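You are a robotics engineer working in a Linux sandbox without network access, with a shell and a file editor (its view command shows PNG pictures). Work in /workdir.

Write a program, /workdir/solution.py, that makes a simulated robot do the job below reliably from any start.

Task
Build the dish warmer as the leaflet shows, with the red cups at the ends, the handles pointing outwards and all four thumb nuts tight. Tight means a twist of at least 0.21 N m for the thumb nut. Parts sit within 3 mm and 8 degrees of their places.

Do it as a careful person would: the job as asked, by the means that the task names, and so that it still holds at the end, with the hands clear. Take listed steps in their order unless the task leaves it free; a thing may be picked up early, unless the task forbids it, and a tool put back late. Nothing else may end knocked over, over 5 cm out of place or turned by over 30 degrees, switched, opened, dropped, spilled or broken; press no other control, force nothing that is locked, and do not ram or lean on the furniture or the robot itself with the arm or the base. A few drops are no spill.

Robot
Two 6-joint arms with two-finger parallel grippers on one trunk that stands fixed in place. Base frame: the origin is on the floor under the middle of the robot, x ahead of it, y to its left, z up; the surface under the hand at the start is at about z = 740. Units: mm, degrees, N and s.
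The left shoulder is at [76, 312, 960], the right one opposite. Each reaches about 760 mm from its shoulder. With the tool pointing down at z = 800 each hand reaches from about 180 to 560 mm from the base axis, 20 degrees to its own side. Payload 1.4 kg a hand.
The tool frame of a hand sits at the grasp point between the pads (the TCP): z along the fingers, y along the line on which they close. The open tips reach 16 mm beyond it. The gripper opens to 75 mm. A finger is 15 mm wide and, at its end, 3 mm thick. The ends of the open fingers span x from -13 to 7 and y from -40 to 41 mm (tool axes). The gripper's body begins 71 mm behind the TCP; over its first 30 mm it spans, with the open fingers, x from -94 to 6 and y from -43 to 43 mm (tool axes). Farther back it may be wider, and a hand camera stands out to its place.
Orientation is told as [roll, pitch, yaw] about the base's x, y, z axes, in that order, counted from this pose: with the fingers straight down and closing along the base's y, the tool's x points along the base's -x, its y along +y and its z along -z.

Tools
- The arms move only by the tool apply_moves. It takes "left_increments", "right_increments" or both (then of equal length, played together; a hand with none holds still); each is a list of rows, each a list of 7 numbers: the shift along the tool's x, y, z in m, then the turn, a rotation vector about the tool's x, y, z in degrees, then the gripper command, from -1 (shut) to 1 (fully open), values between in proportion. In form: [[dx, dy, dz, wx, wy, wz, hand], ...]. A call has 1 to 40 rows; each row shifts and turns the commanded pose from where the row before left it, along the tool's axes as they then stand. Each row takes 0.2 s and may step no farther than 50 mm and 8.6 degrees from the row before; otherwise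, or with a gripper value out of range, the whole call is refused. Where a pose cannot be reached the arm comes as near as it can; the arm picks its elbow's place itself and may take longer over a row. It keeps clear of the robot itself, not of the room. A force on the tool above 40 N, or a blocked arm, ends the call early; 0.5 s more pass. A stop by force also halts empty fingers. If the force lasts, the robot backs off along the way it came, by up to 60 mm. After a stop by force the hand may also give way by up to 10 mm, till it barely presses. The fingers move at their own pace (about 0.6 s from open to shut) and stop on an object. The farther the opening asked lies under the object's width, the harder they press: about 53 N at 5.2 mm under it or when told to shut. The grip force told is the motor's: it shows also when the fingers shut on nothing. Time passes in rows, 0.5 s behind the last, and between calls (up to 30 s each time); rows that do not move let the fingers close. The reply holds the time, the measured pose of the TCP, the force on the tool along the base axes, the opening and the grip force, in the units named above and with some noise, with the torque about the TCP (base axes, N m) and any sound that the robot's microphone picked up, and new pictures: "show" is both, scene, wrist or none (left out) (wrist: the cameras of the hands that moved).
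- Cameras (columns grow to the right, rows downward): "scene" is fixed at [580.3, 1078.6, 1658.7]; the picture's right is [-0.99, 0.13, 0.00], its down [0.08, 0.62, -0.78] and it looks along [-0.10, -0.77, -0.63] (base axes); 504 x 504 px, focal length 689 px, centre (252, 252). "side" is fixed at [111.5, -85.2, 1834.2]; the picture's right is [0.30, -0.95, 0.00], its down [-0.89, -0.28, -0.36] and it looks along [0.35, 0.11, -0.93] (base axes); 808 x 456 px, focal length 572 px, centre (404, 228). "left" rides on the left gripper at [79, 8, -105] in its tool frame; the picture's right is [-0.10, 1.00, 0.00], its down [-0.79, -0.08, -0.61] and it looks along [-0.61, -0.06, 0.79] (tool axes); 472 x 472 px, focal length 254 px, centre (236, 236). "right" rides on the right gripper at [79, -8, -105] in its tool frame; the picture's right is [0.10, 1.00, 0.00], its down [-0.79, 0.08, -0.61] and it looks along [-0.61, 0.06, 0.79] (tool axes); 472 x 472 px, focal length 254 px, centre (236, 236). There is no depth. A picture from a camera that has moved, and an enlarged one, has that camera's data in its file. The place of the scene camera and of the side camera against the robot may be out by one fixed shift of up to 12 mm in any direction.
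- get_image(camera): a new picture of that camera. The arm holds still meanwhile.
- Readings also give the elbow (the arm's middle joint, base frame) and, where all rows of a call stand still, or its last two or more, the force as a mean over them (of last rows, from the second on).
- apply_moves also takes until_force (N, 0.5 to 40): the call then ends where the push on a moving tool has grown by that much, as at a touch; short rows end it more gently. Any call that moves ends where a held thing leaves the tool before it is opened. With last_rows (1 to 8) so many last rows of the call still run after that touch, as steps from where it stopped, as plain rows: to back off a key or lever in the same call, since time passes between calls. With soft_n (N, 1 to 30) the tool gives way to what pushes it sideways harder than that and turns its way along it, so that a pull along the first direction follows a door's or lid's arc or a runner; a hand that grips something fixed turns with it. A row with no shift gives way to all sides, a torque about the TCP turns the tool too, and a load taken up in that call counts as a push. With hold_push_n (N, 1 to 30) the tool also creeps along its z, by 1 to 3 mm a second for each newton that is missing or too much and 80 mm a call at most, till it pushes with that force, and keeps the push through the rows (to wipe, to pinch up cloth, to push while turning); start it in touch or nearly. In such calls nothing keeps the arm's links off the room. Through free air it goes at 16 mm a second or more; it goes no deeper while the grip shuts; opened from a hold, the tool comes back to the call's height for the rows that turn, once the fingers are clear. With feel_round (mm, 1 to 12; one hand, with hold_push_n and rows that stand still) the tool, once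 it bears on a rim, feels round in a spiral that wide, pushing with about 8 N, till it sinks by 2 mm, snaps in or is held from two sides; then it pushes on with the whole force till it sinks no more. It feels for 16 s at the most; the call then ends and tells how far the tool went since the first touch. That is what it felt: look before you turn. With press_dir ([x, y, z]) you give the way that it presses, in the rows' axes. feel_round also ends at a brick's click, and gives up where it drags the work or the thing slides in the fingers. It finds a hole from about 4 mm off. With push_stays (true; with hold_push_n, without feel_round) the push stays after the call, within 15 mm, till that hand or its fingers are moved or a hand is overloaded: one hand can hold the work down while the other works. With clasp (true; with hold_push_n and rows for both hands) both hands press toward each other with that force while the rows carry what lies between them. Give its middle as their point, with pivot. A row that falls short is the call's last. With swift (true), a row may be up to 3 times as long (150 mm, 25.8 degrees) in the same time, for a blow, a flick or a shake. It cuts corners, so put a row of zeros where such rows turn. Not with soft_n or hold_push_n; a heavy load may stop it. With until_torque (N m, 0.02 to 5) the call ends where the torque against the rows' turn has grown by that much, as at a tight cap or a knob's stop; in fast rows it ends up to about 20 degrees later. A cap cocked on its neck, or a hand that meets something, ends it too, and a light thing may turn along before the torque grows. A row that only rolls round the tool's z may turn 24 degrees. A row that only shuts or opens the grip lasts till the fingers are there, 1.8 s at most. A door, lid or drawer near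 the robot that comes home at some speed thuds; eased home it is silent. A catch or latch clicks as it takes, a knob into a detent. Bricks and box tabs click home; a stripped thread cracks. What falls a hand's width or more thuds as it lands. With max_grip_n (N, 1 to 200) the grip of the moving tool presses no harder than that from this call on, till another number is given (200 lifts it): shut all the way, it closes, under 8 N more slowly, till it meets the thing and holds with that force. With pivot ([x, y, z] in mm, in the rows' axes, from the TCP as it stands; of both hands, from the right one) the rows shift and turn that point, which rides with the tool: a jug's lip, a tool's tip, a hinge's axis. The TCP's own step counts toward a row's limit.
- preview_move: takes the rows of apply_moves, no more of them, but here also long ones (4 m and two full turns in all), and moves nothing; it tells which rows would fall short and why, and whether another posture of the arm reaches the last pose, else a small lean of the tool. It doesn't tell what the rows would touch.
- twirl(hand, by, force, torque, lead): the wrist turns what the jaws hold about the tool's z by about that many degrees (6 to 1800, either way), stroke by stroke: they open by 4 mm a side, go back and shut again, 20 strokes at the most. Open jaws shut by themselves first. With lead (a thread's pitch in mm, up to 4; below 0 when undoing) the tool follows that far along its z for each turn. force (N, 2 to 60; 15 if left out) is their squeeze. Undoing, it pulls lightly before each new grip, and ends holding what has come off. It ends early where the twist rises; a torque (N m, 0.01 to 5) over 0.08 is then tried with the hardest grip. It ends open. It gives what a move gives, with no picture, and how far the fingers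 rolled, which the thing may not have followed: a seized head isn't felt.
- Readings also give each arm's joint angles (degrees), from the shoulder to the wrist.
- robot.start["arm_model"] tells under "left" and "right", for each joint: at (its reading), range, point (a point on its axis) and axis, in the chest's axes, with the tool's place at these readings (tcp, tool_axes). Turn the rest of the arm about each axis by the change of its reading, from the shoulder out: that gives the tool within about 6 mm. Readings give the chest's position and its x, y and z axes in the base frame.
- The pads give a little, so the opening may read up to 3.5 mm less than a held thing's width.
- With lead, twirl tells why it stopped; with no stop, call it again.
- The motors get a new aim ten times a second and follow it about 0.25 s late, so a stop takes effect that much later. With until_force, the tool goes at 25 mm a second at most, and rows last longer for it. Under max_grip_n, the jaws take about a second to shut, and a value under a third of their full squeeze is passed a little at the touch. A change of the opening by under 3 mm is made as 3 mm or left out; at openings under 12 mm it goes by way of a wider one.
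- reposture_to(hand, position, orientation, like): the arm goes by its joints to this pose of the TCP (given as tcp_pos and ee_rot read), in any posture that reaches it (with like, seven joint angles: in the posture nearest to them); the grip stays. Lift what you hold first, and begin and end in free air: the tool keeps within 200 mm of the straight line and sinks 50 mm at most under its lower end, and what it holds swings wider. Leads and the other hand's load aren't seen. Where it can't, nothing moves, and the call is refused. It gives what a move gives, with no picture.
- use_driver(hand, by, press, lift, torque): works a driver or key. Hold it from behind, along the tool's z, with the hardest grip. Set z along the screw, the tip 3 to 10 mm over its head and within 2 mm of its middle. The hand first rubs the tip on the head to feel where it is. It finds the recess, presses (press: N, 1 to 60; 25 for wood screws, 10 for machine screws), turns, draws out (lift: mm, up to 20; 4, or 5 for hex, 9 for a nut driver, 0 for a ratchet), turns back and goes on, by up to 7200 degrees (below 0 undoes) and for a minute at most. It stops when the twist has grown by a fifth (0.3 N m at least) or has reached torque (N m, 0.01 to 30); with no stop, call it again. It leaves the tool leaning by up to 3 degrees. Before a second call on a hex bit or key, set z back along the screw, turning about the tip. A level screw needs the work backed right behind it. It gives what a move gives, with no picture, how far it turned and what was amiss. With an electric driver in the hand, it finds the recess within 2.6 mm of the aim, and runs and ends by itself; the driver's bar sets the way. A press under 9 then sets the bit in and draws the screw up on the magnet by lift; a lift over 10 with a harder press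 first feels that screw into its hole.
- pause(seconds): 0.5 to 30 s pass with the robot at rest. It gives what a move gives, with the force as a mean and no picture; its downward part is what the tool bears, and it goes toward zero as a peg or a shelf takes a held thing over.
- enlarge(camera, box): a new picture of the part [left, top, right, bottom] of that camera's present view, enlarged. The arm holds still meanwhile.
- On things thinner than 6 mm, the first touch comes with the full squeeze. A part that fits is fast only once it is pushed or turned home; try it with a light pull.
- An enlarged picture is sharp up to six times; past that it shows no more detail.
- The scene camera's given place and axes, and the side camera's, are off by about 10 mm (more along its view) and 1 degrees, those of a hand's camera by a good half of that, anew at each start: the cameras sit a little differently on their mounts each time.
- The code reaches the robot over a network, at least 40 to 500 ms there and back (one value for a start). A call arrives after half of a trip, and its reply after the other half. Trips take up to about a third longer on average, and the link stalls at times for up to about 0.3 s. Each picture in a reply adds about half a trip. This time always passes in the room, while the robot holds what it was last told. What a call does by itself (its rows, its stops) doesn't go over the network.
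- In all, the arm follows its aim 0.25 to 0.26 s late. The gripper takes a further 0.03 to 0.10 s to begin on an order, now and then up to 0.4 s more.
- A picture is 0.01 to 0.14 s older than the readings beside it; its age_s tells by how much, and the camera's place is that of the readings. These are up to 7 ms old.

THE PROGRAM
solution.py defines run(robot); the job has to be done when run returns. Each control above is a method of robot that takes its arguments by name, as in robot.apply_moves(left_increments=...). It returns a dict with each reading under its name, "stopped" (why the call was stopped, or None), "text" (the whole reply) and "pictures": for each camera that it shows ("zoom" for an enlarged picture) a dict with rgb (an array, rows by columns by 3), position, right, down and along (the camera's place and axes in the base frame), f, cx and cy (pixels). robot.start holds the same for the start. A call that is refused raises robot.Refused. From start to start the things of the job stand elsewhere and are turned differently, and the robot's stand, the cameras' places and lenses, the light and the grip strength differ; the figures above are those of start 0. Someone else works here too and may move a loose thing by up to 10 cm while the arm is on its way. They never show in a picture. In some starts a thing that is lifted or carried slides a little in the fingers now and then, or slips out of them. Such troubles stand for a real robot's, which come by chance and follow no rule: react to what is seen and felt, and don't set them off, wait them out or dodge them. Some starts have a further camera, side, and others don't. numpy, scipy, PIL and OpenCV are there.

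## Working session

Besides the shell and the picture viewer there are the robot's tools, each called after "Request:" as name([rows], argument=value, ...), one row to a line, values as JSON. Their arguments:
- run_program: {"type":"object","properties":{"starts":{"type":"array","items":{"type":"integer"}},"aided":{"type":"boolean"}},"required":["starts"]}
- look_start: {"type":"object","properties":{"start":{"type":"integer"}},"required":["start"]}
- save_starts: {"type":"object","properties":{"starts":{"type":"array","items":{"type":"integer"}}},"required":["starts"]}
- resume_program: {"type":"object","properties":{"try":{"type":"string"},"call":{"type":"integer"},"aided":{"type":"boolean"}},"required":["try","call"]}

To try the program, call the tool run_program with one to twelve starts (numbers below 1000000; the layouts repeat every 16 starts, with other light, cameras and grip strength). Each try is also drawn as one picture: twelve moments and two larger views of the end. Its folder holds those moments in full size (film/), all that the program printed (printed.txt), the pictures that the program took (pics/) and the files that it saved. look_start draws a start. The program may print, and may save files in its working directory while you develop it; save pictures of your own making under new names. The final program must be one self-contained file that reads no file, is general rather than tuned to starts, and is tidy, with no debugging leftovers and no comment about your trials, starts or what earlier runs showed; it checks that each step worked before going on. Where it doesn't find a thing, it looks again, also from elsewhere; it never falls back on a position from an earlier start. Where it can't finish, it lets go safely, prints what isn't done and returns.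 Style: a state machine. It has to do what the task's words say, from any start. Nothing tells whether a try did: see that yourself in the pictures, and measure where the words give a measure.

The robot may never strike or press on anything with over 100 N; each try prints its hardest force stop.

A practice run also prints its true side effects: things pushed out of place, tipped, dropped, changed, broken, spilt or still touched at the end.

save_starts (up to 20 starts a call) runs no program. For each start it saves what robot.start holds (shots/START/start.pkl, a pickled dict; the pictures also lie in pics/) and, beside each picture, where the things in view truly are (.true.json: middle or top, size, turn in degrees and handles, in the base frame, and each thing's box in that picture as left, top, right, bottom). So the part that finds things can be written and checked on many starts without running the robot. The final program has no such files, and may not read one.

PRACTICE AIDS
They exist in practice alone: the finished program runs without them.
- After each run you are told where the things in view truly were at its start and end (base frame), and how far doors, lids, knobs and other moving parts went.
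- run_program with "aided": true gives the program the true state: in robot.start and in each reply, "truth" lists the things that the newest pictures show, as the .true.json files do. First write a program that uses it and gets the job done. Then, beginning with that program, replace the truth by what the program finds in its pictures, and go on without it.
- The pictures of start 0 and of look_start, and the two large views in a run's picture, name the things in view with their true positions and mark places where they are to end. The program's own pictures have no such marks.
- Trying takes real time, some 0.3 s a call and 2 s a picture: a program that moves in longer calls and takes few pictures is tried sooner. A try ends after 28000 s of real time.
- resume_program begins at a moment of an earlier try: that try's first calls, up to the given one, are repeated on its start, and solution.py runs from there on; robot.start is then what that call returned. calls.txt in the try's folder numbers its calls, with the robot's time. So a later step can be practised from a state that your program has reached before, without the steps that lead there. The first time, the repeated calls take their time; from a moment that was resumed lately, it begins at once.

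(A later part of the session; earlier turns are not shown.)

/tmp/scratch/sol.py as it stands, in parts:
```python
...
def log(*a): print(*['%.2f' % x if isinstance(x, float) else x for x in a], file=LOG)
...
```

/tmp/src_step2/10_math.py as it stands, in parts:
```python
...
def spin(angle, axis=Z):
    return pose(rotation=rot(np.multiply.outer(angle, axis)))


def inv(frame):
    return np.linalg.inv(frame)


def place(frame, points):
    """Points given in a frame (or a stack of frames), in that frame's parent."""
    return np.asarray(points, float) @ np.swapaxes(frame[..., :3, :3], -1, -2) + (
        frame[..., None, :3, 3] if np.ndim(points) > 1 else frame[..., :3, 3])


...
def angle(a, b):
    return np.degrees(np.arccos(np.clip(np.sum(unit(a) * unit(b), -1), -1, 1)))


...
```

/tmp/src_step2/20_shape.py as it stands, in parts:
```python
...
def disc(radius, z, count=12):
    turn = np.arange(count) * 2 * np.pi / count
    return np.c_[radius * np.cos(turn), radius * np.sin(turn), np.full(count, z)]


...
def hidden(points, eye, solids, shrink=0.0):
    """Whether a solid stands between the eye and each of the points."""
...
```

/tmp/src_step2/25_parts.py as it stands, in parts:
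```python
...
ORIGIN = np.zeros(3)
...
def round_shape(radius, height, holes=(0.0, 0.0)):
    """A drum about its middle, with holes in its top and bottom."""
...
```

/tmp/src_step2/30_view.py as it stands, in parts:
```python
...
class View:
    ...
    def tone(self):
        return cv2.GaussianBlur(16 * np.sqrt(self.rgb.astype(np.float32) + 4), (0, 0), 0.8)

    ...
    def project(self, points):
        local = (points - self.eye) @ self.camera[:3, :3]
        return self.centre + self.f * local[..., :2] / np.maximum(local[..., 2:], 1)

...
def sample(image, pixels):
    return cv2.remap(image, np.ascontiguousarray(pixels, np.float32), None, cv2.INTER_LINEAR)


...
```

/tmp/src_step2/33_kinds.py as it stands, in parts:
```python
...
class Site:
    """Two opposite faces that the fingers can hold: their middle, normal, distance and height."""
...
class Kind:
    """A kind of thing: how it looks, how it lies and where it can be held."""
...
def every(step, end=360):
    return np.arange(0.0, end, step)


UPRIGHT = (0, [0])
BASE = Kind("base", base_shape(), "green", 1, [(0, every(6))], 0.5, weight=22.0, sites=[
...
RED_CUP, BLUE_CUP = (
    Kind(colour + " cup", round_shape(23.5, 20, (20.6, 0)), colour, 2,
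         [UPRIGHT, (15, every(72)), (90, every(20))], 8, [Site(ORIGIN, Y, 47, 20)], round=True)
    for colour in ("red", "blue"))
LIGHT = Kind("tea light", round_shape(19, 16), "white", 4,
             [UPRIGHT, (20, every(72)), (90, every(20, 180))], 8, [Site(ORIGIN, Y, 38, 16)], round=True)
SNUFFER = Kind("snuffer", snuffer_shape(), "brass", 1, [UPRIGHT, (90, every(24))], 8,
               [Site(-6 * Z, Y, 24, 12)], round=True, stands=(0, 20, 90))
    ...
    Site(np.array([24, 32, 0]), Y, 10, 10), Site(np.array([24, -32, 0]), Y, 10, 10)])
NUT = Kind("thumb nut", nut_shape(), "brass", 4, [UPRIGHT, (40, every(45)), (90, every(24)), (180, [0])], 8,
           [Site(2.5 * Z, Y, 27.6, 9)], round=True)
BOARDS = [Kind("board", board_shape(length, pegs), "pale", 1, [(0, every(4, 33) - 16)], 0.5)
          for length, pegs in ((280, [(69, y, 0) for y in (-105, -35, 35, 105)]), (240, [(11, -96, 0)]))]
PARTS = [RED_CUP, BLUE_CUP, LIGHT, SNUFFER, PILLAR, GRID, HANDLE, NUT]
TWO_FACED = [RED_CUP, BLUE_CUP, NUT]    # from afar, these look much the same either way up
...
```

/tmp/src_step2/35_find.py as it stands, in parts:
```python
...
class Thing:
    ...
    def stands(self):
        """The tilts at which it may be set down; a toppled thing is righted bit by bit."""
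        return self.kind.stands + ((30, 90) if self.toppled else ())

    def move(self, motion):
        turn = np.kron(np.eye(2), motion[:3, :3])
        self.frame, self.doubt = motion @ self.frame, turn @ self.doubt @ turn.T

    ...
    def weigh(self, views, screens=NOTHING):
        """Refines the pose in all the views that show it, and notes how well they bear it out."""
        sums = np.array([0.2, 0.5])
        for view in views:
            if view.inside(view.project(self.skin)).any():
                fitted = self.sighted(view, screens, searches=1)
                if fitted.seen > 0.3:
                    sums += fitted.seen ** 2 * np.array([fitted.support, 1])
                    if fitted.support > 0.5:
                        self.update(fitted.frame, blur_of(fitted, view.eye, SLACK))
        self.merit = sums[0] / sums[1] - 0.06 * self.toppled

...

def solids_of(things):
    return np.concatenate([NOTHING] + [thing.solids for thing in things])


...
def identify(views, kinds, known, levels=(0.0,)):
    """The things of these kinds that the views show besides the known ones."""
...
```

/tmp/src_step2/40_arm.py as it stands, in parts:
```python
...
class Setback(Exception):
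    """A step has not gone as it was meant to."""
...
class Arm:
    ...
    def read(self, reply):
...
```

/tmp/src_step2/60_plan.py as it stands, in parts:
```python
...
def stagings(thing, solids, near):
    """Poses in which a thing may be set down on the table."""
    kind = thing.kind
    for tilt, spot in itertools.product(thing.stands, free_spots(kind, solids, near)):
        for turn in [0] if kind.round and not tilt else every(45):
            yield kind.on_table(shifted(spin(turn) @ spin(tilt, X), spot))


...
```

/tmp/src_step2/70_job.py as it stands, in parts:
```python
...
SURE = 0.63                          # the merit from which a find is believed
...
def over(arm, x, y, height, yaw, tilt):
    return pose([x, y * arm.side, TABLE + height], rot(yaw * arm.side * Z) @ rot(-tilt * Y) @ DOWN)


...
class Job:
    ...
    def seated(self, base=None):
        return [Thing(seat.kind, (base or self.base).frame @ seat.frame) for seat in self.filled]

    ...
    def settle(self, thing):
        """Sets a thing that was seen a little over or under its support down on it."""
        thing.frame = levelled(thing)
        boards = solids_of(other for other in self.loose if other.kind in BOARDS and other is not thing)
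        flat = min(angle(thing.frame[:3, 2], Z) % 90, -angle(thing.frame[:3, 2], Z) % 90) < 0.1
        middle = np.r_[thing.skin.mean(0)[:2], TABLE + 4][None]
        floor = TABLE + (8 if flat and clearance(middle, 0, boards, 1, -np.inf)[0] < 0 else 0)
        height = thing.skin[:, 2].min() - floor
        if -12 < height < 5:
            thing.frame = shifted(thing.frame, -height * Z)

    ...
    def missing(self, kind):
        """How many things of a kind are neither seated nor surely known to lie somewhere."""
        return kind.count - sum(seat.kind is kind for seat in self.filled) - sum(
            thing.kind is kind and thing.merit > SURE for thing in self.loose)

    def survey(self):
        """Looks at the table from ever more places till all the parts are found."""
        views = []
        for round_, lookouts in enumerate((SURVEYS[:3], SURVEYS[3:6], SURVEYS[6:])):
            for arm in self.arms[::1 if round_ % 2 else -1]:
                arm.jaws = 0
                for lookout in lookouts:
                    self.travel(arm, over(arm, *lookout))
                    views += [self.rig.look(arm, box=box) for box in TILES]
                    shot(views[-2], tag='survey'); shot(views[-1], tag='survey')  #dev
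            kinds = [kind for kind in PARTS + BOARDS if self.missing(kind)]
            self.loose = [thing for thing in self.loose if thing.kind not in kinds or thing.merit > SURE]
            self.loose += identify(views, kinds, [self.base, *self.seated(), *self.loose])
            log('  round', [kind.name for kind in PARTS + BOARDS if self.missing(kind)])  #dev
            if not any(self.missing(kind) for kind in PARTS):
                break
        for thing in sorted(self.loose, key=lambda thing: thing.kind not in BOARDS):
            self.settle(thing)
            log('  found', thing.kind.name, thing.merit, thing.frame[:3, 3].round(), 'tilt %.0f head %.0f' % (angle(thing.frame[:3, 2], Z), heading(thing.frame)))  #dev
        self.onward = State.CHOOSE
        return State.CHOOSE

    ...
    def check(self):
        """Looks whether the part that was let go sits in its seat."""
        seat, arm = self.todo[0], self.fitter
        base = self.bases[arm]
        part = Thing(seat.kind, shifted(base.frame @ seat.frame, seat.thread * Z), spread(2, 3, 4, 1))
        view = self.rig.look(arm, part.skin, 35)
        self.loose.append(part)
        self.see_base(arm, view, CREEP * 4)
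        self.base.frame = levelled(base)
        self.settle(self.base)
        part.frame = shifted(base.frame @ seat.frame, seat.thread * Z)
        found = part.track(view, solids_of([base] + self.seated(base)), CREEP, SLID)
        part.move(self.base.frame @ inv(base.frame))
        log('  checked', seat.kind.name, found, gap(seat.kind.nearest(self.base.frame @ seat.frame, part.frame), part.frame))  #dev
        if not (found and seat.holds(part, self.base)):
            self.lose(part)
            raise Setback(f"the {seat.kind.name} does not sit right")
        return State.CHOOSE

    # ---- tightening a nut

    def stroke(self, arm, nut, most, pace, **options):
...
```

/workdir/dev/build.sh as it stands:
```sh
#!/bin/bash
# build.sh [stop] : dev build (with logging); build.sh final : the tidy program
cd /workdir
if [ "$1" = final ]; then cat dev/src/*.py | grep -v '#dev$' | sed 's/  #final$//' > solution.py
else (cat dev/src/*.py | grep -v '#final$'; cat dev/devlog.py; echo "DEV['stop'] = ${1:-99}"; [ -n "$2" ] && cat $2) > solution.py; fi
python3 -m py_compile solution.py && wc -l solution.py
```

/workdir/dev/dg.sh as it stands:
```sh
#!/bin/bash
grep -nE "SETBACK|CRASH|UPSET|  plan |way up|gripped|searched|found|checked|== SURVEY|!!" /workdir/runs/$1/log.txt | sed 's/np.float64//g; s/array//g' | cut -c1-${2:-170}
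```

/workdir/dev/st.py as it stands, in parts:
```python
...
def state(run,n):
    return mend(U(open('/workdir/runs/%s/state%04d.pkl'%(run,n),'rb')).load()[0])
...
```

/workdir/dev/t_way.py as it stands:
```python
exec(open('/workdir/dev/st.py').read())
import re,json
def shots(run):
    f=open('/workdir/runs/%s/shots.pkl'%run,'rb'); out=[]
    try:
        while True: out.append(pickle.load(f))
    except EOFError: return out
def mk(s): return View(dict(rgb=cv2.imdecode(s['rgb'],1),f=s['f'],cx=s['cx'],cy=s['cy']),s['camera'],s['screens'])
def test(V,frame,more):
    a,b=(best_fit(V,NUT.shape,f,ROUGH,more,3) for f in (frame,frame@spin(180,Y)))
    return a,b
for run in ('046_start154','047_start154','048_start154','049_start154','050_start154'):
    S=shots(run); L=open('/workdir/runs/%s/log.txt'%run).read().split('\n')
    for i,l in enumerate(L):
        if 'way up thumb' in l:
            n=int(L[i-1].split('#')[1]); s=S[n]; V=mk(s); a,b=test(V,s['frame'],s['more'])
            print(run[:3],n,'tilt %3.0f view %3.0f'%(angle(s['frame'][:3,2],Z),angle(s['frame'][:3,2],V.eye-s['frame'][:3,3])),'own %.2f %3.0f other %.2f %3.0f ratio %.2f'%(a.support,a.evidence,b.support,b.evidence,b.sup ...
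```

View /tmp/v.png

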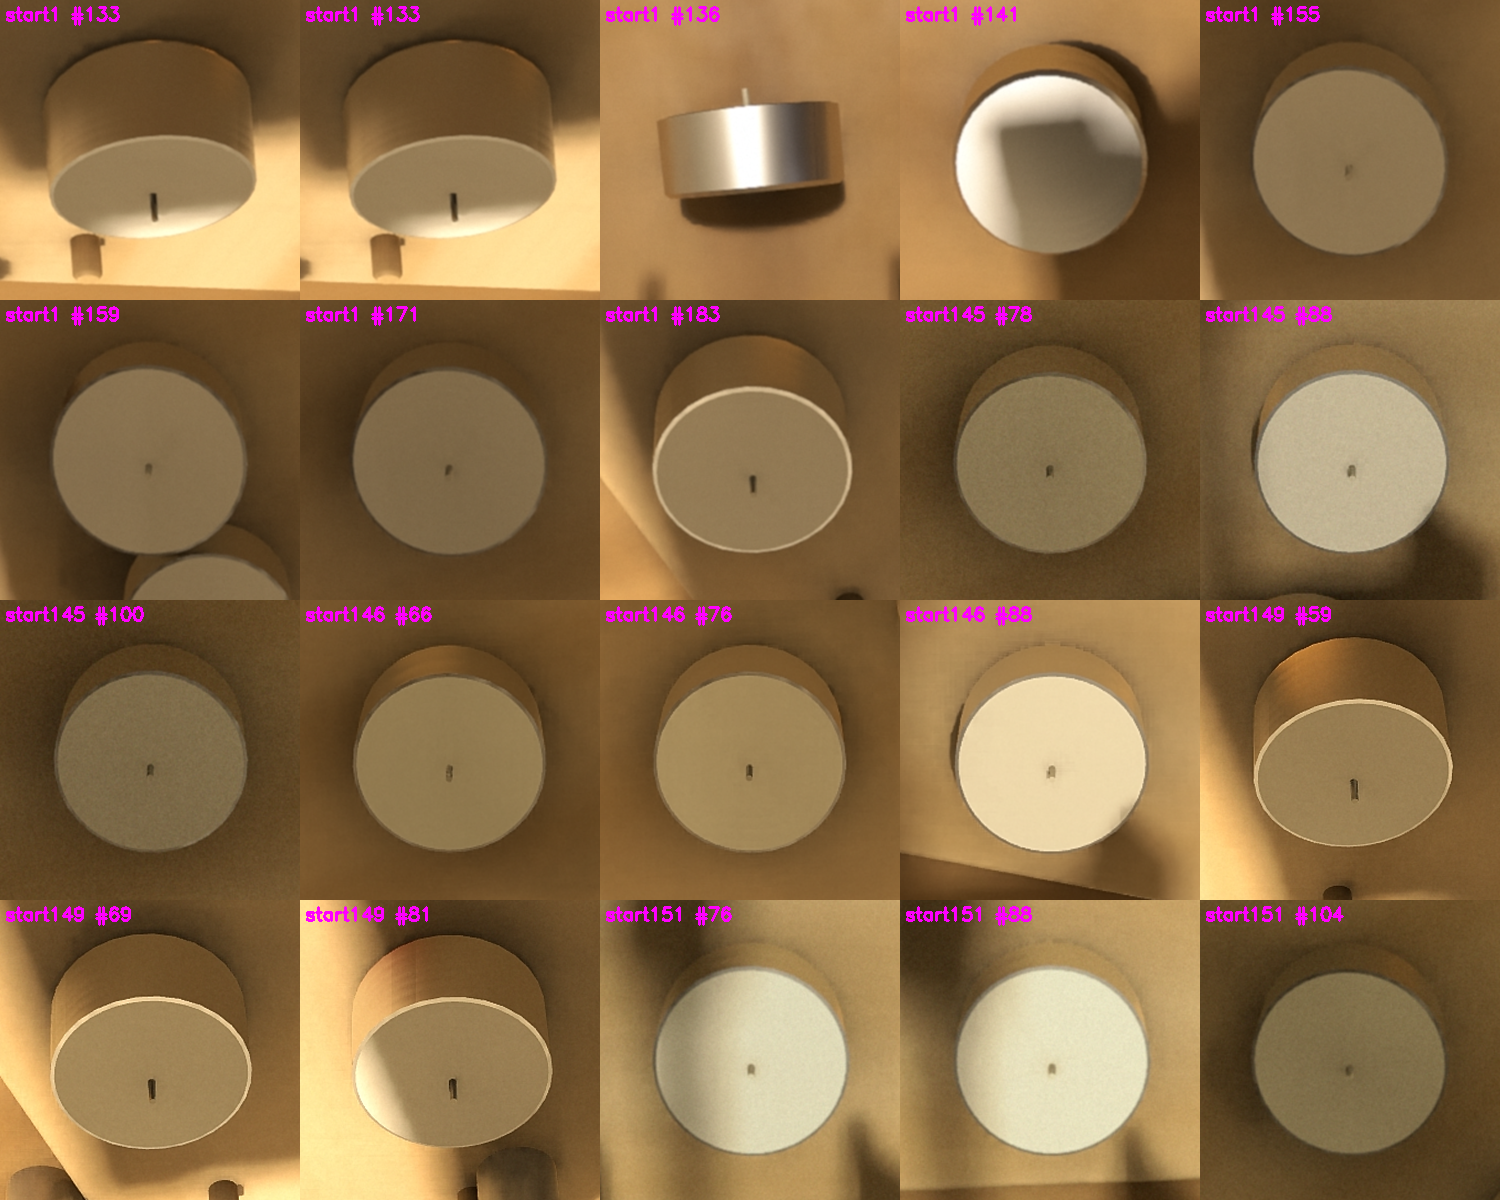

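```bash
cd /workdir; cat > dev/t_wick.py <<'EOF'
exec(open('/workdir/dev/t_way.py').read().split('def test')[0])
def wick(view, frame):
    spot = place(frame, 10 * Z)
    size = int(2.5 * view.f / np.linalg.norm(spot - view.eye)) * 2 + 1
    grey = view.tone.mean(2)
    dark = cv2.morphologyEx(grey, cv2.MORPH_BLACKHAT, np.ones((size, size)))
    pts = place(frame, np.array([(x, y, 9.) for x in np.arange(-4, 4.1, .25) for y in np.arange(-4, 4.1, .25)]))
    return sample(dark, view.project(pts)[None]).max()
rows=[]
for d in sorted(glob.glob('/workdir/runs/0[345]*/log.txt')):
    run=d.split('/')[3]; L=open(d).read().split('\n')
    if not any('checked tea light True' in l for l in L) or run<'038': continue
    S=shots(run)
    for i,l in enumerate(L):
        if 'checked tea light True' in l and 'track tea light' in L[i-1]:
            n=int(L[i-1].split('#')[1]); s=S[n]; V=mk(s); fr=s['frame']
            hid=hidden(place(fr,np.array([[0,0,9.],[0,0,12]])),V.eye,np.concatenate([V.screens,s['more']])).any()
            c=V.project(place(fr,9*Z)[None])[0].astype(int); h=int(26*V.f/np.linalg.norm(V.eye-fr[:3,3]))
            im=cv2.resize(cv2.copyMakeBorder(V.rgb,200,200,200,200,0)[c[1]-h+200:c[1]+h+200,c[0]-h+200:c[0]+h+200],(250,250),interpolation=cv2.INTER_CUBIC)
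            rows.append((float(wick(V,fr)),run,n,hid,angle(fr[:3,2],V.eye-fr[:3,3]),V.f/np.linalg.norm(V.eye-fr[:3,3]),im))
rows.sort(key=lambda r:r[0]); print(len(rows), np.percentile([r[0] for r in rows],[0,1,5,25,50,75,100]))
ims=[]
for r in rows[:18]:
    print('%.1f %s #%d hid %s view %.0f px/mm %.1f'%r[:6]); im=r[6].copy(); cv2.putText(im,'%.1f %s'%r[:2],(5,20),0,.6,(255,0,255),2); ims.append(im)
cv2.imwrite('/tmp/v.png',np.vstack([np.hstack(ims[k:k+6]) for k in range(0,18,6)])[...,::-1])
EOF
python3 dev/t_wick.py
```

```text
181 [ 3.38 12.15 20.69 33.49 44.32 55.8  97.51]
3.4 052_start1 #154 hid False view 23 px/mm 4.0
11.8 041_start131 #99 hid False view 26 px/mm 4.1
12.2 043_start154 #80 hid False view 25 px/mm 4.0
13.8 041_start144 #111 hid False view 25 px/mm 4.0
15.0 040_start111 #87 hid False view 26 px/mm 4.0
17.0 041_start134 #106 hid False view 26 px/mm 4.0
19.6 041_start130 #89 hid False view 29 px/mm 4.1
19.9 040_start109 #88 hid False view 23 px/mm 4.0
20.1 041_start140 #141 hid False view 24 px/mm 4.0
20.7 043_start147 #120 hid False view 25 px/mm 4.0
21.1 043_start150 #94 hid False view 27 px/mm 4.0
21.3 039_start97 #107 hid False view 28 px/mm 4.0
21.8 052_start1 #182 hid False view 24 px/mm 4.0
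22.5 041_start132 #105 hid False view 24 px/mm 4.0
22.9 041_start130 #79 hid False view 28 px/mm 4.1
24.1 039_start100 #93 hid False view 24 px/mm 4.0
24.6 041_start131 #82 hid False view 25 px/mm 4.1
24.8 043_start154 #90 hid False view 27 px/mm 4.0
```

View /tmp/v.png

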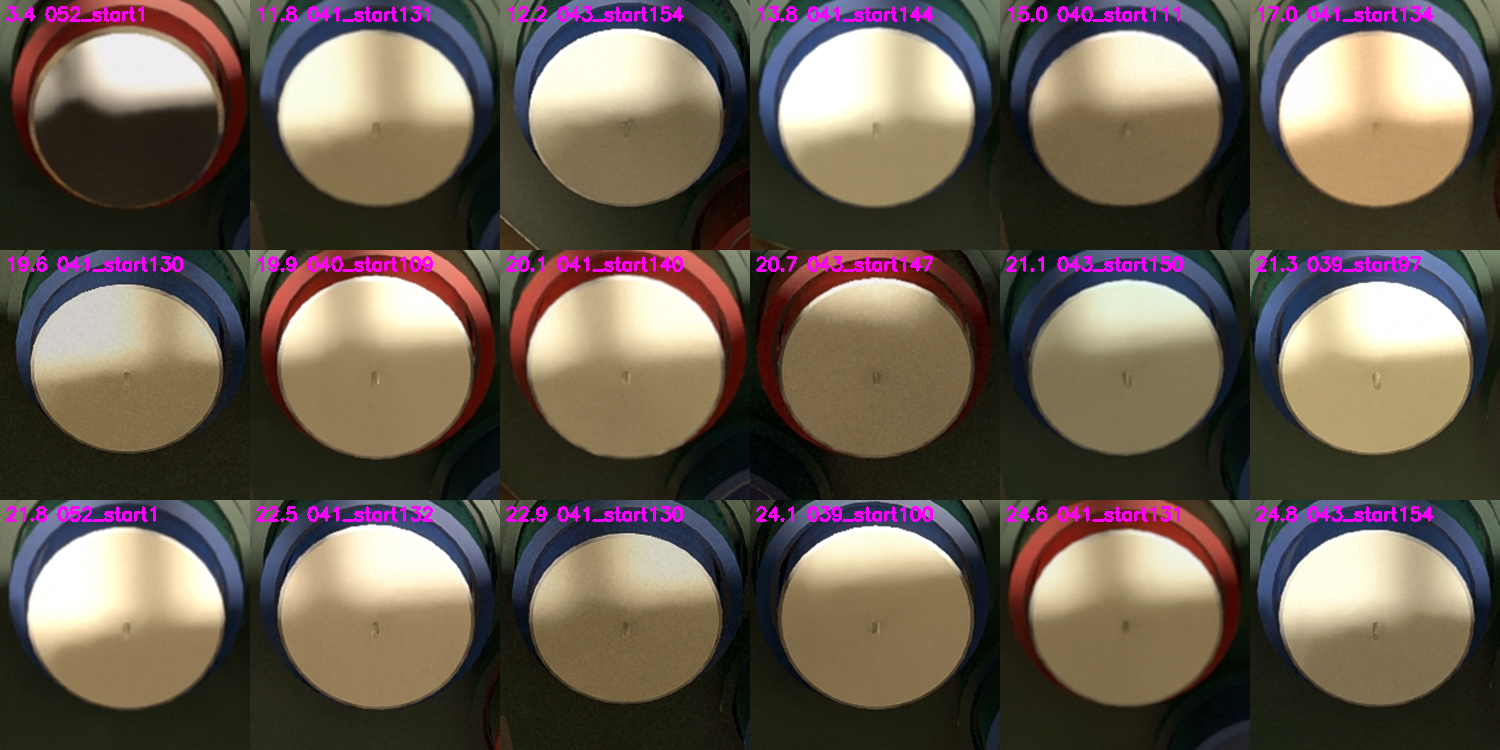

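```bash
cd /workdir; cat dev/t_sv.py; grep -n -A6 "^def disc" dev/src/*.py; python3 - <<'EOF'
p='dev/src/33_kinds.py'; s=open(p).read()
s=s.replace("""    Kind(colour + " cup", round_shape(23.5, 20, (20.6, 0)), colour, 2,
         [UPRIGHT, (15, every(72)), (90, every(20))], 8, [Site(ORIGIN, Y, 47, 20)], round=True)""","""    Kind(colour + " cup", round_shape(23.5, 20, (20.6, 0)), colour, 2,
         [UPRIGHT, (15, every(72)), (90, every(20)), UPSET], 8, [Site(ORIGIN, Y, 47, 20)], round=True)""",1)
s=s.replace("UPRIGHT = (0, [0])","UPRIGHT, UPSET = (0, [0]), (180, [0])",1).replace("(90, every(24)), (180, [0])], 8,","(90, every(24)), UPSET], 8,",1)
open(p,'w').write(s)
p='dev/src/35_find.py'; s=open(p).read()
s=s.replace("self.merit = sums[0] / sums[1] - 0.06 * self.toppled","self.merit = sums[0] / sums[1] - self.toppled * angle(self.frame[:3, 2], Z) / 1500",1)
s=s.replace("((30, 90) if self.toppled","((30, 90, 180) if self.toppled",1)
s=s.replace('''def solids_of(things):''','''def shows_wick(view, light):
    """Whether there is a small dark mark in the middle of a tea light's top."""
    spots = place(light.frame, np.concatenate([disc(radius, 9, 60) for radius in np.arange(0, 4.1, 0.3)]))
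    size = int(2.5 * view.f / np.linalg.norm(spots[0] - view.eye)) * 2 + 1
    marks = cv2.morphologyEx(view.tone.mean(2), cv2.MORPH_BLACKHAT, np.ones((size, size)))
    return sample(marks, view.project(spots)[None]).max() > 7


def solids_of(things):''',1)
open(p,'w').write(s)
p='dev/src/60_plan.py'; s=open(p).read()
s=s.replace("[0] if kind.round and not tilt else every(45)","[0] if kind.round and tilt in (0, 180) else every(45)",1)
open(p,'w').write(s)
p='dev/src/70_job.py'; s=open(p).read()
s=s.replace("if -12 < height < 5:","if height < 5:",1)
s=s.replace("""        part.move(self.base.frame @ inv(base.frame))
        log(""","""        upset = found and seat.kind is LIGHT and not shows_wick(view, part)
        part.move(self.base.frame @ inv(base.frame))
        log(""",1)
s=s.replace("""            raise Setback(f"the {seat.kind.name} does not sit right")
""","""            raise Setback(f"the {seat.kind.name} does not sit right")
        if upset:
            part.frame = part.frame @ spin(180, Y)
            raise Setback("the tea light is upside down")
""",1)
open(p,'w').write(s)
EOF
diff -r /tmp/src_step2 dev/src
```

```text
import sys; A=sys.argv[1:]; sys.argv=sys.argv[:1]
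exec(open('/workdir/dev/show.py').read())
for r in A:
    S=shots(r); VV=[mkview(s) for s in S if s['tag']=='survey'][:12]; t=time.time()
    F=identify(VV,PARTS+BOARDS,[]); print(r,'%.0fs'%(time.time()-t),len(F),[(f.kind.name,round(float(f.merit),2),f.frame[:3,3].round().tolist()) for f in F if f.kind in BOARDS or f.merit<.66])
dev/src/20_shape.py:19:def disc(radius, z, count=12):
dev/src/20_shape.py-20-    turn = np.arange(count) * 2 * np.pi / count
dev/src/20_shape.py-21-    return np.c_[radius * np.cos(turn), radius * np.sin(turn), np.full(count, z)]
dev/src/20_shape.py-22-
dev/src/20_shape.py-23-
dev/src/20_shape.py-24-def clearance(points, radii, solids, enough, floor=TABLE):
dev/src/20_shape.py-25-    """How far each ball stays from the solids and the table, counted up to enough."""
diff -r /tmp/src_step2/33_kinds.py dev/src/33_kinds.py
64c64
< UPRIGHT = (0, [0])
---
> UPRIGHT, UPSET = (0, [0]), (180, [0])
69c69
<          [UPRIGHT, (15, every(72)), (90, every(20))], 8, [Site(ORIGIN, Y, 47, 20)], round=True)
---
>          [UPRIGHT, (15, every(72)), (90, every(20)), UPSET], 8, [Site(ORIGIN, Y, 47, 20)], round=True)
82c82
< NUT = Kind("thumb nut", nut_shape(), "brass", 4, [UPRIGHT, (40, every(45)), (90, every(24)), (180, [0])], 8,
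---
> NUT = Kind("thumb nut", nut_shape(), "brass", 4, [UPRIGHT, (40, every(45)), (90, every(24)), UPSET], 8,
diff -r /tmp/src_step2/35_find.py dev/src/35_find.py
42c42
<         return self.kind.stands + ((30, 90) if self.toppled else ())
---
>         return self.kind.stands + ((30, 90, 180) if self.toppled else ())
82c82
<         self.merit = sums[0] / sums[1] - 0.06 * self.toppled
---
>         self.merit = sums[0] / sums[1] - self.toppled * angle(self.frame[:3, 2], Z) / 1500
120a121,128
> 
> 
> def shows_wick(view, light):
>     """Whether there is a small dark mark in the middle of a tea light's top."""
>     spots = place(light.frame, np.concatenate([disc(radius, 9, 60) for radius in np.arange(0, 4.1, 0.3)]))
>     size = int(2.5 * view.f / np.linalg.norm(spots[0] - view.eye)) * 2 + 1
>     marks = cv2.morphologyEx(view.tone.mean(2), cv2.MORPH_BLACKHAT, np.ones((size, size)))
>     return sample(marks, view.project(spots)[None]).max() > 7
diff -r /tmp/src_step2/60_plan.py dev/src/60_plan.py
177c177
<         for turn in [0] if kind.round and not tilt else every(45):
---
>         for turn in [0] if kind.round and tilt in (0, 180) else every(45):
diff -r /tmp/src_step2/70_job.py dev/src/70_job.py
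122c122
<         if -12 < height < 5:
---
>         if height < 5:
623a624
>         upset = found and seat.kind is LIGHT and not shows_wick(view, part)
628a630,632
>         if upset:
>             part.frame = part.frame @ spin(180, Y)
>             raise Setback("the tea light is upside down")
```

```bash
cd /workdir; cat > dev/t_sv2.py <<'EOF'
exec(open('/workdir/dev/t_way.py').read().split('def test')[0])
for a in sys.argv[1:]:
    run,_,skip=os.path.basename(a).partition(':'); L=open('/workdir/runs/%s/log.txt'%run).read()
    calls=[int(x.split()[0]) for x in L.split('== SURVEY call ')[1:]]; c0=calls[int(skip or 0)]
    job=state(run,c0); VV=[mk(s) for s in shots(run) if s['tag']=='survey' and s['call']>c0][:12]; t=time.time()
    kinds=[k for k in PARTS+BOARDS if job.missing(k)]
    F=identify(VV,kinds,[job.base,*job.seated(),*[t for t in job.loose if t.merit>SURE]])
    print(run,'%.0fs'%(time.time()-t),len(F),'TOPPLED' if any(f.toppled for f in F) else '',[(f.kind.name,round(float(f.merit),2),f.frame[:2,3].round().astype(int).tolist(),round(angle(f.frame[:3,2],Z))) for f in F if f.kind in PARTS and (f.toppled or f.merit<SURE or skip)],flush=True)
EOF
(timeout 570 python3 dev/t_sv2.py 052_start2:1 052_start1:1 runs/043_* runs/040_start11[0-9] > /tmp/s1.txt 2>&1 & sleep 3; timeout 565 python3 dev/t_sv2.py runs/041_start1[2-4]* runs/040_start12* > /tmp/s2.txt 2>&1; wait); cat /tmp/s1.txt /tmp/s2.txt | cut -c1-260
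```

```text
052_start2 2s 1 TOPPLED [('red cup', 0.58, [318, 361], 177)]
052_start1 2s 1  [('blue cup', 0.57, [303, 247], 4)]
043_start145 30s 22 TOPPLED [('blue cup', 0.72, [457, 406], 179)]
043_start146 29s 22 TOPPLED [('blue cup', 0.71, [435, 421], 179), ('red cup', 0.59, [385, 254], 179)]
043_start147 30s 22 TOPPLED [('blue cup', 0.69, [472, 493], 179), ('tea light', 0.57, [730, 80], 25)]
043_start149 29s 22 TOPPLED [('blue cup', 0.71, [529, 437], 178)]
043_start150 34s 22 TOPPLED [('red cup', 0.62, [365, 248], 179)]
043_start151 29s 22  [('blue cup', 0.6, [374, 107], 5)]
043_start153 28s 22 TOPPLED [('blue cup', 0.72, [478, 423], 178), ('red cup', 0.68, [467, 259], 178)]
043_start154 32s 22 TOPPLED [('blue cup', 0.7, [455, 407], 179)]
043_start155 29s 22  []
043_start157 28s 22 TOPPLED [('thumb nut', 0.61, [423, -433], 8), ('red cup', 0.55, [396, 266], 179)]
043_start158 28s 22  []
043_start159 28s 22  []
040_start110 25s 22  []
040_start111 28s 22  []
040_start112 30s 22 TOPPLED [('blue cup', 0.71, [451, 451], 179)]
040_start117 29s 22 TOPPLED [('red cup', 0.69, [528, 297], 178)]
Traceback (most recent call last):
  File "/workdir/dev/t_sv2.py", line 4, in <module>
    calls=[int(x.split()[0]) for x in L.split('== SURVEY call ')[1:]]; c0=calls[int(skip or 0)]
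                                                                          ~~~~~^^^^^^^^^^^^^^^^
IndexError: list index out of range
041_start129 28s 22 TOPPLED [('blue cup', 0.73, [457, 405], 179), ('handle', 0.62, [639, -473], 3)]
041_start130 33s 22 TOPPLED [('blue cup', 0.72, [435, 422], 179)]
041_start131 28s 22 TOPPLED [('blue cup', 0.67, [472, 495], 178), ('tea light', 0.55, [646, 371], 2)]
041_start132 31s 22  [('red cup', 0.58, [407, 231], 16)]
041_start133 29s 22  [('handle', 0.62, [669, -367], 3)]
041_start134 29s 22 TOPPLED [('red cup', 0.61, [361, 250], 3), ('red cup', 0.59, [451, 265], 172)]
041_start136 32s 22 TOPPLED [('blue cup', 0.7, [492, 265], 179), ('blue cup', 0.66, [477, 53], 179)]
041_start139 30s 22  []
041_start140 28s 22  [('red cup', 0.55, [352, 438], 1)]
041_start143 29s 22  []
041_start144 29s 22 TOPPLED [('blue cup', 0.67, [453, 450], 179), ('red cup', 0.62, [370, 314], 11)]
040_start120 29s 22 TOPPLED [('blue cup', 0.71, [490, 266], 179), ('blue cup', 0.68, [475, 54], 179)]
040_start121 29s 21 TOPPLED [('blue cup', 0.72, [478, 424], 179)]
040_start122 30s 22 TOPPLED [('blue cup', 0.71, [453, 407], 179)]
040_start124 29s 22  [('pillar', 0.61, [712, 143], 91), ('red cup', 0.52, [350, 436], 9)]
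```

```bash
cd /workdir; python3 - <<'EOF'
p='dev/src/33_kinds.py'; s=open(p).read()
s=s.replace("(90, every(20)), UPSET], 8,","(90, every(20))], 8,",1).replace("UPRIGHT, UPSET = (0, [0]), (180, [0])","UPRIGHT = (0, [0])",1).replace("(90, every(24)), UPSET], 8,","(90, every(24))], 8,",1)
open(p,'w').write(s)
p='dev/src/35_find.py'; s=open(p).read()
s=s.replace("self.merit = sums[0] / sums[1] - self.toppled * angle(self.frame[:3, 2], Z) / 1500","self.merit = sums[0] / sums[1] - 0.06 * self.toppled",1)
s=s.rstrip('\n')+'''


def upside_down(views, kind, known):
    """The things of a kind that the views show upside down, as far as the known ones leave any over."""
    turned = replace(kind, rests=[(180, [0])], count=kind.count - sum(thing.kind is kind for thing in known))
    return [replace(thing, kind=kind) for thing in identify(views, [turned], known)] if turned.count else []
'''
open(p,'w').write(s)
p='dev/src/70_job.py'; s=open(p).read()
s=s.replace("""                break
        for thing in sorted(self.loose, key=lambda thing: thing.kind not in BOARDS):""","""                break
        for kind in TWO_FACED:
            self.loose += upside_down(views, kind, [self.base, *self.seated(), *self.loose])
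        for thing in sorted(self.loose, key=lambda thing: thing.kind not in BOARDS):""",1)
open(p,'w').write(s)
p='dev/t_sv2.py'; s=open(p).read()
s=s.replace("    print(run,","    for k in TWO_FACED if skip else (): F+=upside_down(VV,k,[job.base,*job.seated(),*[t for t in job.loose if t.merit>SURE],*F])\n    print(run,",1)
open(p,'w').write(s)
EOF
(timeout 400 python3 dev/t_sv2.py 052_start2:1 052_start2:2 052_start1:1 runs/043_* > /tmp/s1.txt 2>&1 & sleep 3; timeout 400 python3 dev/t_sv2.py runs/041_start1[2-4]* 040_start124 > /tmp/s2.txt 2>&1; wait); cat /tmp/s1.txt /tmp/s2.txt | cut -c1-260; grep -n "== CHOOSE\|UPSET laid\|checked tea" runs/052_start1/log.txt | sed -n 12,30p; ls runs/052_start2/state* | head -12
```

```text
052_start2 2s 1  [('red cup', 0.52, [317, 361], 13)]
052_start2 2s 1 TOPPLED [('red cup', 0.62, [317, 365], 177)]
052_start1 2s 1  [('blue cup', 0.57, [301, 247], 3)]
043_start145 30s 22  [('handle', 0.63, [639, -472], 3)]
043_start146 30s 22  []
043_start147 30s 22  [('tea light', 0.57, [730, 80], 25)]
043_start149 28s 22  []
043_start150 30s 22  [('red cup', 0.58, [358, 255], 20)]
043_start151 27s 22  [('blue cup', 0.6, [374, 107], 5)]
043_start153 26s 22  []
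043_start154 30s 22  []
043_start155 27s 22  []
043_start157 27s 22  [('thumb nut', 0.61, [423, -433], 8), ('red cup', 0.61, [394, 268], 8)]
043_start158 26s 22  []
043_start159 28s 22  []
041_start129 30s 22  [('handle', 0.62, [641, -474], 3)]
041_start130 35s 22  []
041_start131 27s 22  [('tea light', 0.54, [646, 371], 2)]
041_start132 30s 22  [('red cup', 0.59, [407, 231], 16)]
041_start133 27s 22  [('handle', 0.62, [669, -367], 3)]
041_start134 28s 22  [('red cup', 0.6, [361, 250], 3)]
041_start136 29s 22  []
041_start139 29s 22  []
041_start140 28s 22  [('red cup', 0.55, [352, 438], 1)]
041_start143 28s 22  []
041_start144 27s 22  []
040_start124 26s 22  [('red cup', 0.58, [352, 435], 9)]
315:== CHOOSE call 278 t 564.90 cpu 68.51
332:== CHOOSE call 292 t 623.30 cpu 103.06
372:== CHOOSE call 313 t 666.00 cpu 106.23
373:== CHOOSE call 313 t 666.00 cpu 106.23
413:== CHOOSE call 334 t 709.40 cpu 110.72
414:== CHOOSE call 334 t 709.40 cpu 110.72
447:UPSET laid [313.   390.55 756.38] [-0.   -0.5  -0.87]
451:== CHOOSE call 370 t 787.20 cpu 115.96
459:== CHOOSE call 374 t 798.70 cpu 116.25
503:  checked tea light True [-0.07  0.47  0.31 -0.72 -0.11  0.  ]
504:== CHOOSE call 396 t 852.10 cpu 119.58
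505:== CHOOSE call 396 t 852.10 cpu 119.58
520:== CHOOSE call 412 t 883.50 cpu 121.06
528:== CHOOSE call 416 t 897.30 cpu 121.81
566:  checked tea light True [-0.61  0.4   0.54  0.69 -0.07  0.  ]
567:== CHOOSE call 436 t 945.90 cpu 125.38
568:== CHOOSE call 436 t 945.90 cpu 125.39
606:  checked tea light True [ 0.27 -0.06 -0.5   0.66 -0.71  0.  ]
607:== CHOOSE call 457 t 987.60 cpu 128.90
runs/052_start2/state0049.pkl
runs/052_start2/state0100.pkl
runs/052_start2/state0120.pkl
runs/052_start2/state0155.pkl
runs/052_start2/state0163.pkl
runs/052_start2/state0215.pkl
runs/052_start2/state0223.pkl
runs/052_start2/state0233.pkl
runs/052_start2/state0254.pkl
runs/052_start2/state0258.pkl
runs/052_start2/state0268.pkl
runs/052_start2/state0278.pkl
```

```bash
cd /workdir; echo /workdir/runs/052_start1/state0374.pkl > dev/resume.txt; dev/build.sh 5
```

```text
2562 solution.py
```

Request:
resume_program(try="052_start1", call=374)

```text
start 1: the program ran to its end; ended at 903 s after 44 calls; force stops 0; side effects: none; picture: runs/053_start1/film.png
truly, at the start (base frame, mm): warmer base middle [498.0, -50.0, 792.0], turned -90.0 degrees; top grid middle [637.0, -71.0, 746.0], turned -91.0 degrees; candle cup middle [365.0, 329.0, 750.0], turned -114.0 degrees; tea light middle [536.0, 390.0, 756.0], turned -90.0 degrees; candle cup middle [447.0, 405.0, 758.0], turned -127.0 degrees; tea light middle [532.0, 333.0, 756.0], turned -167.0 degrees; candle cup middle [387.0, 163.0, 750.0], turned 140.0 degrees; tea light middle [536.0, 250.0, 756.0], turned -90.0 degrees; candle cup middle [446.0, 253.0, 758.0], turned -149.0 degrees; tea light middle [536.0, 180.0, 756.0], turned -90.0 degrees; china pillar middle [627.0, 435.0, 767.0], turned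 -24.0 degrees; china pillar middle [667.0, 356.0, 749.0], turned 97.0 degrees; china pillar middle [642.0, 143.0, 767.0], turned -110.0 degrees; china pillar middle [606.0, 214.0, 775.0], turned 4.0 degrees; wooden handle middle [558.0, -285.0, 756.0], turned -90.0 degrees; wooden handle middle [626.0, -447.0, 756.0], turned 92.0 degrees
truly, at the end (base frame, mm): warmer base middle [347.0, -39.0, 792.0], turned -90.0 degrees; top grid middle [637.0, -71.0, 746.0], turned -91.0 degrees; candle cup middle [359.0, -128.0, 764.0], turned -93.0 degrees; tea light middle [536.0, 390.0, 756.0], turned -90.0 degrees; candle cup middle [360.0, -68.0, 764.0], turned 71.0 degrees; tea light middle [532.0, 333.0, 756.0], turned -167.0 degrees; candle cup middle [359.0, -8.0, 764.0], turned -68.0 degrees; tea light middle [359.0, 52.0, 774.0], turned 79.0 degrees; candle cup middle [359.0, 52.0, 764.0], turned 109.0 degrees; tea light middle [536.0, 180.0, 756.0], turned -90.0 degrees; china pillar middle [627.0, 435.0, 767.0], turned -24.0 degrees; china pillar middle [667.0, 356.0, 749.0], turned 97.0 degrees; china pillar middle [642.0, 143.0, 767.0], turned -110.0 degrees; china pillar middle [606.0, 214.0, 775.0], turned 4.0 degrees; wooden handle middle [558.0, -285.0, 756.0], turned -90.0 degrees; wooden handle middle [626.0, -447.0, 756.0], turned 92.0 degrees
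Not done: tea light, tea light, tea light, snuffer, pillar, pillar, pillar, pillar, grid, handle, handle, thumb nut, thumb nut, thumb nut, thumb nut
```

```bash
cd /workdir && dev/dg.sh 053_start1 2>&1 | tail -60; ls runs 2>/dev/null | tail -5; ls
```

```text
2:  plan tea light left 0.15 direct [313. 385. 748.] lean 0/0 put [367.  48. 793.]
8:    gripped [36.2] 38
46:  checked tea light True [ 0.18 -0.15 -0.17 -0.21  0.69  0.  ]
47:SETBACK the tea light is upside down
51:  plan tea light left 0.85 relay [365.  50. 774.] lean 52/38 put [371. 221. 768.]
58:    gripped [44.3] 38
59:SETBACK the fingers have missed the tea light
66:  searched tea light []
69:  searched tea light [((0.68), ([365.,  50., 774.]), 3)]
050_start154
051_start154
052_start1
052_start2
053_start1
__pycache__
dev
pics
runs
shots
solution.py
start0
```

```bash
cd /workdir && cat runs/053_start1/printed.txt | cut -c1-220 | head -120; cat runs/053_start1/calls.txt | tail -50 | cut -c1-200
```

```text
Not done: tea light, tea light, tea light, snuffer, pillar, pillar, pillar, pillar, grid, handle, handle, thumb nut, thumb nut, thumb nut, thumb nut
369 786.1 s reposture_to
370 787.2 s reposture_to
371 792.1 s apply_moves
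372 792.6 s enlarge
373 798.7 s apply_moves
374 799.2 s enlarge
375 801.2 s reposture_to
376 803.9 s apply_moves
377 804.3 s enlarge
378 807.0 s apply_moves
379 809.0 s apply_moves
380 810.4 s apply_moves
381 813.1 s apply_moves
382 813.5 s enlarge
383 820.0 s apply_moves
384 820.3 s enlarge
385 822.8 s apply_moves
386 823.2 s enlarge
387 825.4 s apply_moves
388 825.8 s enlarge
389 829.4 s apply_moves
390 829.9 s enlarge
391 839.1 s apply_moves
392 839.5 s enlarge
393 841.7 s apply_moves
394 842.9 s apply_moves
395 844.4 s apply_moves
396 846.7 s apply_moves
397 847.0 s enlarge
398 848.6 s apply_moves
399 850.2 s apply_moves
400 853.0 s apply_moves
401 854.1 s reposture_to
402 855.2 s reposture_to
403 869.1 s reposture_to
404 875.4 s apply_moves
405 875.7 s enlarge
406 878.4 s apply_moves
407 880.3 s apply_moves
408 882.0 s apply_moves
409 883.6 s apply_moves
410 884.7 s apply_moves
411 886.2 s apply_moves
412 889.1 s apply_moves
413 890.3 s reposture_to
414 891.4 s reposture_to
415 896.5 s apply_moves
416 896.9 s enlarge
417 902.3 s apply_moves
418 902.7 s enlarge
```

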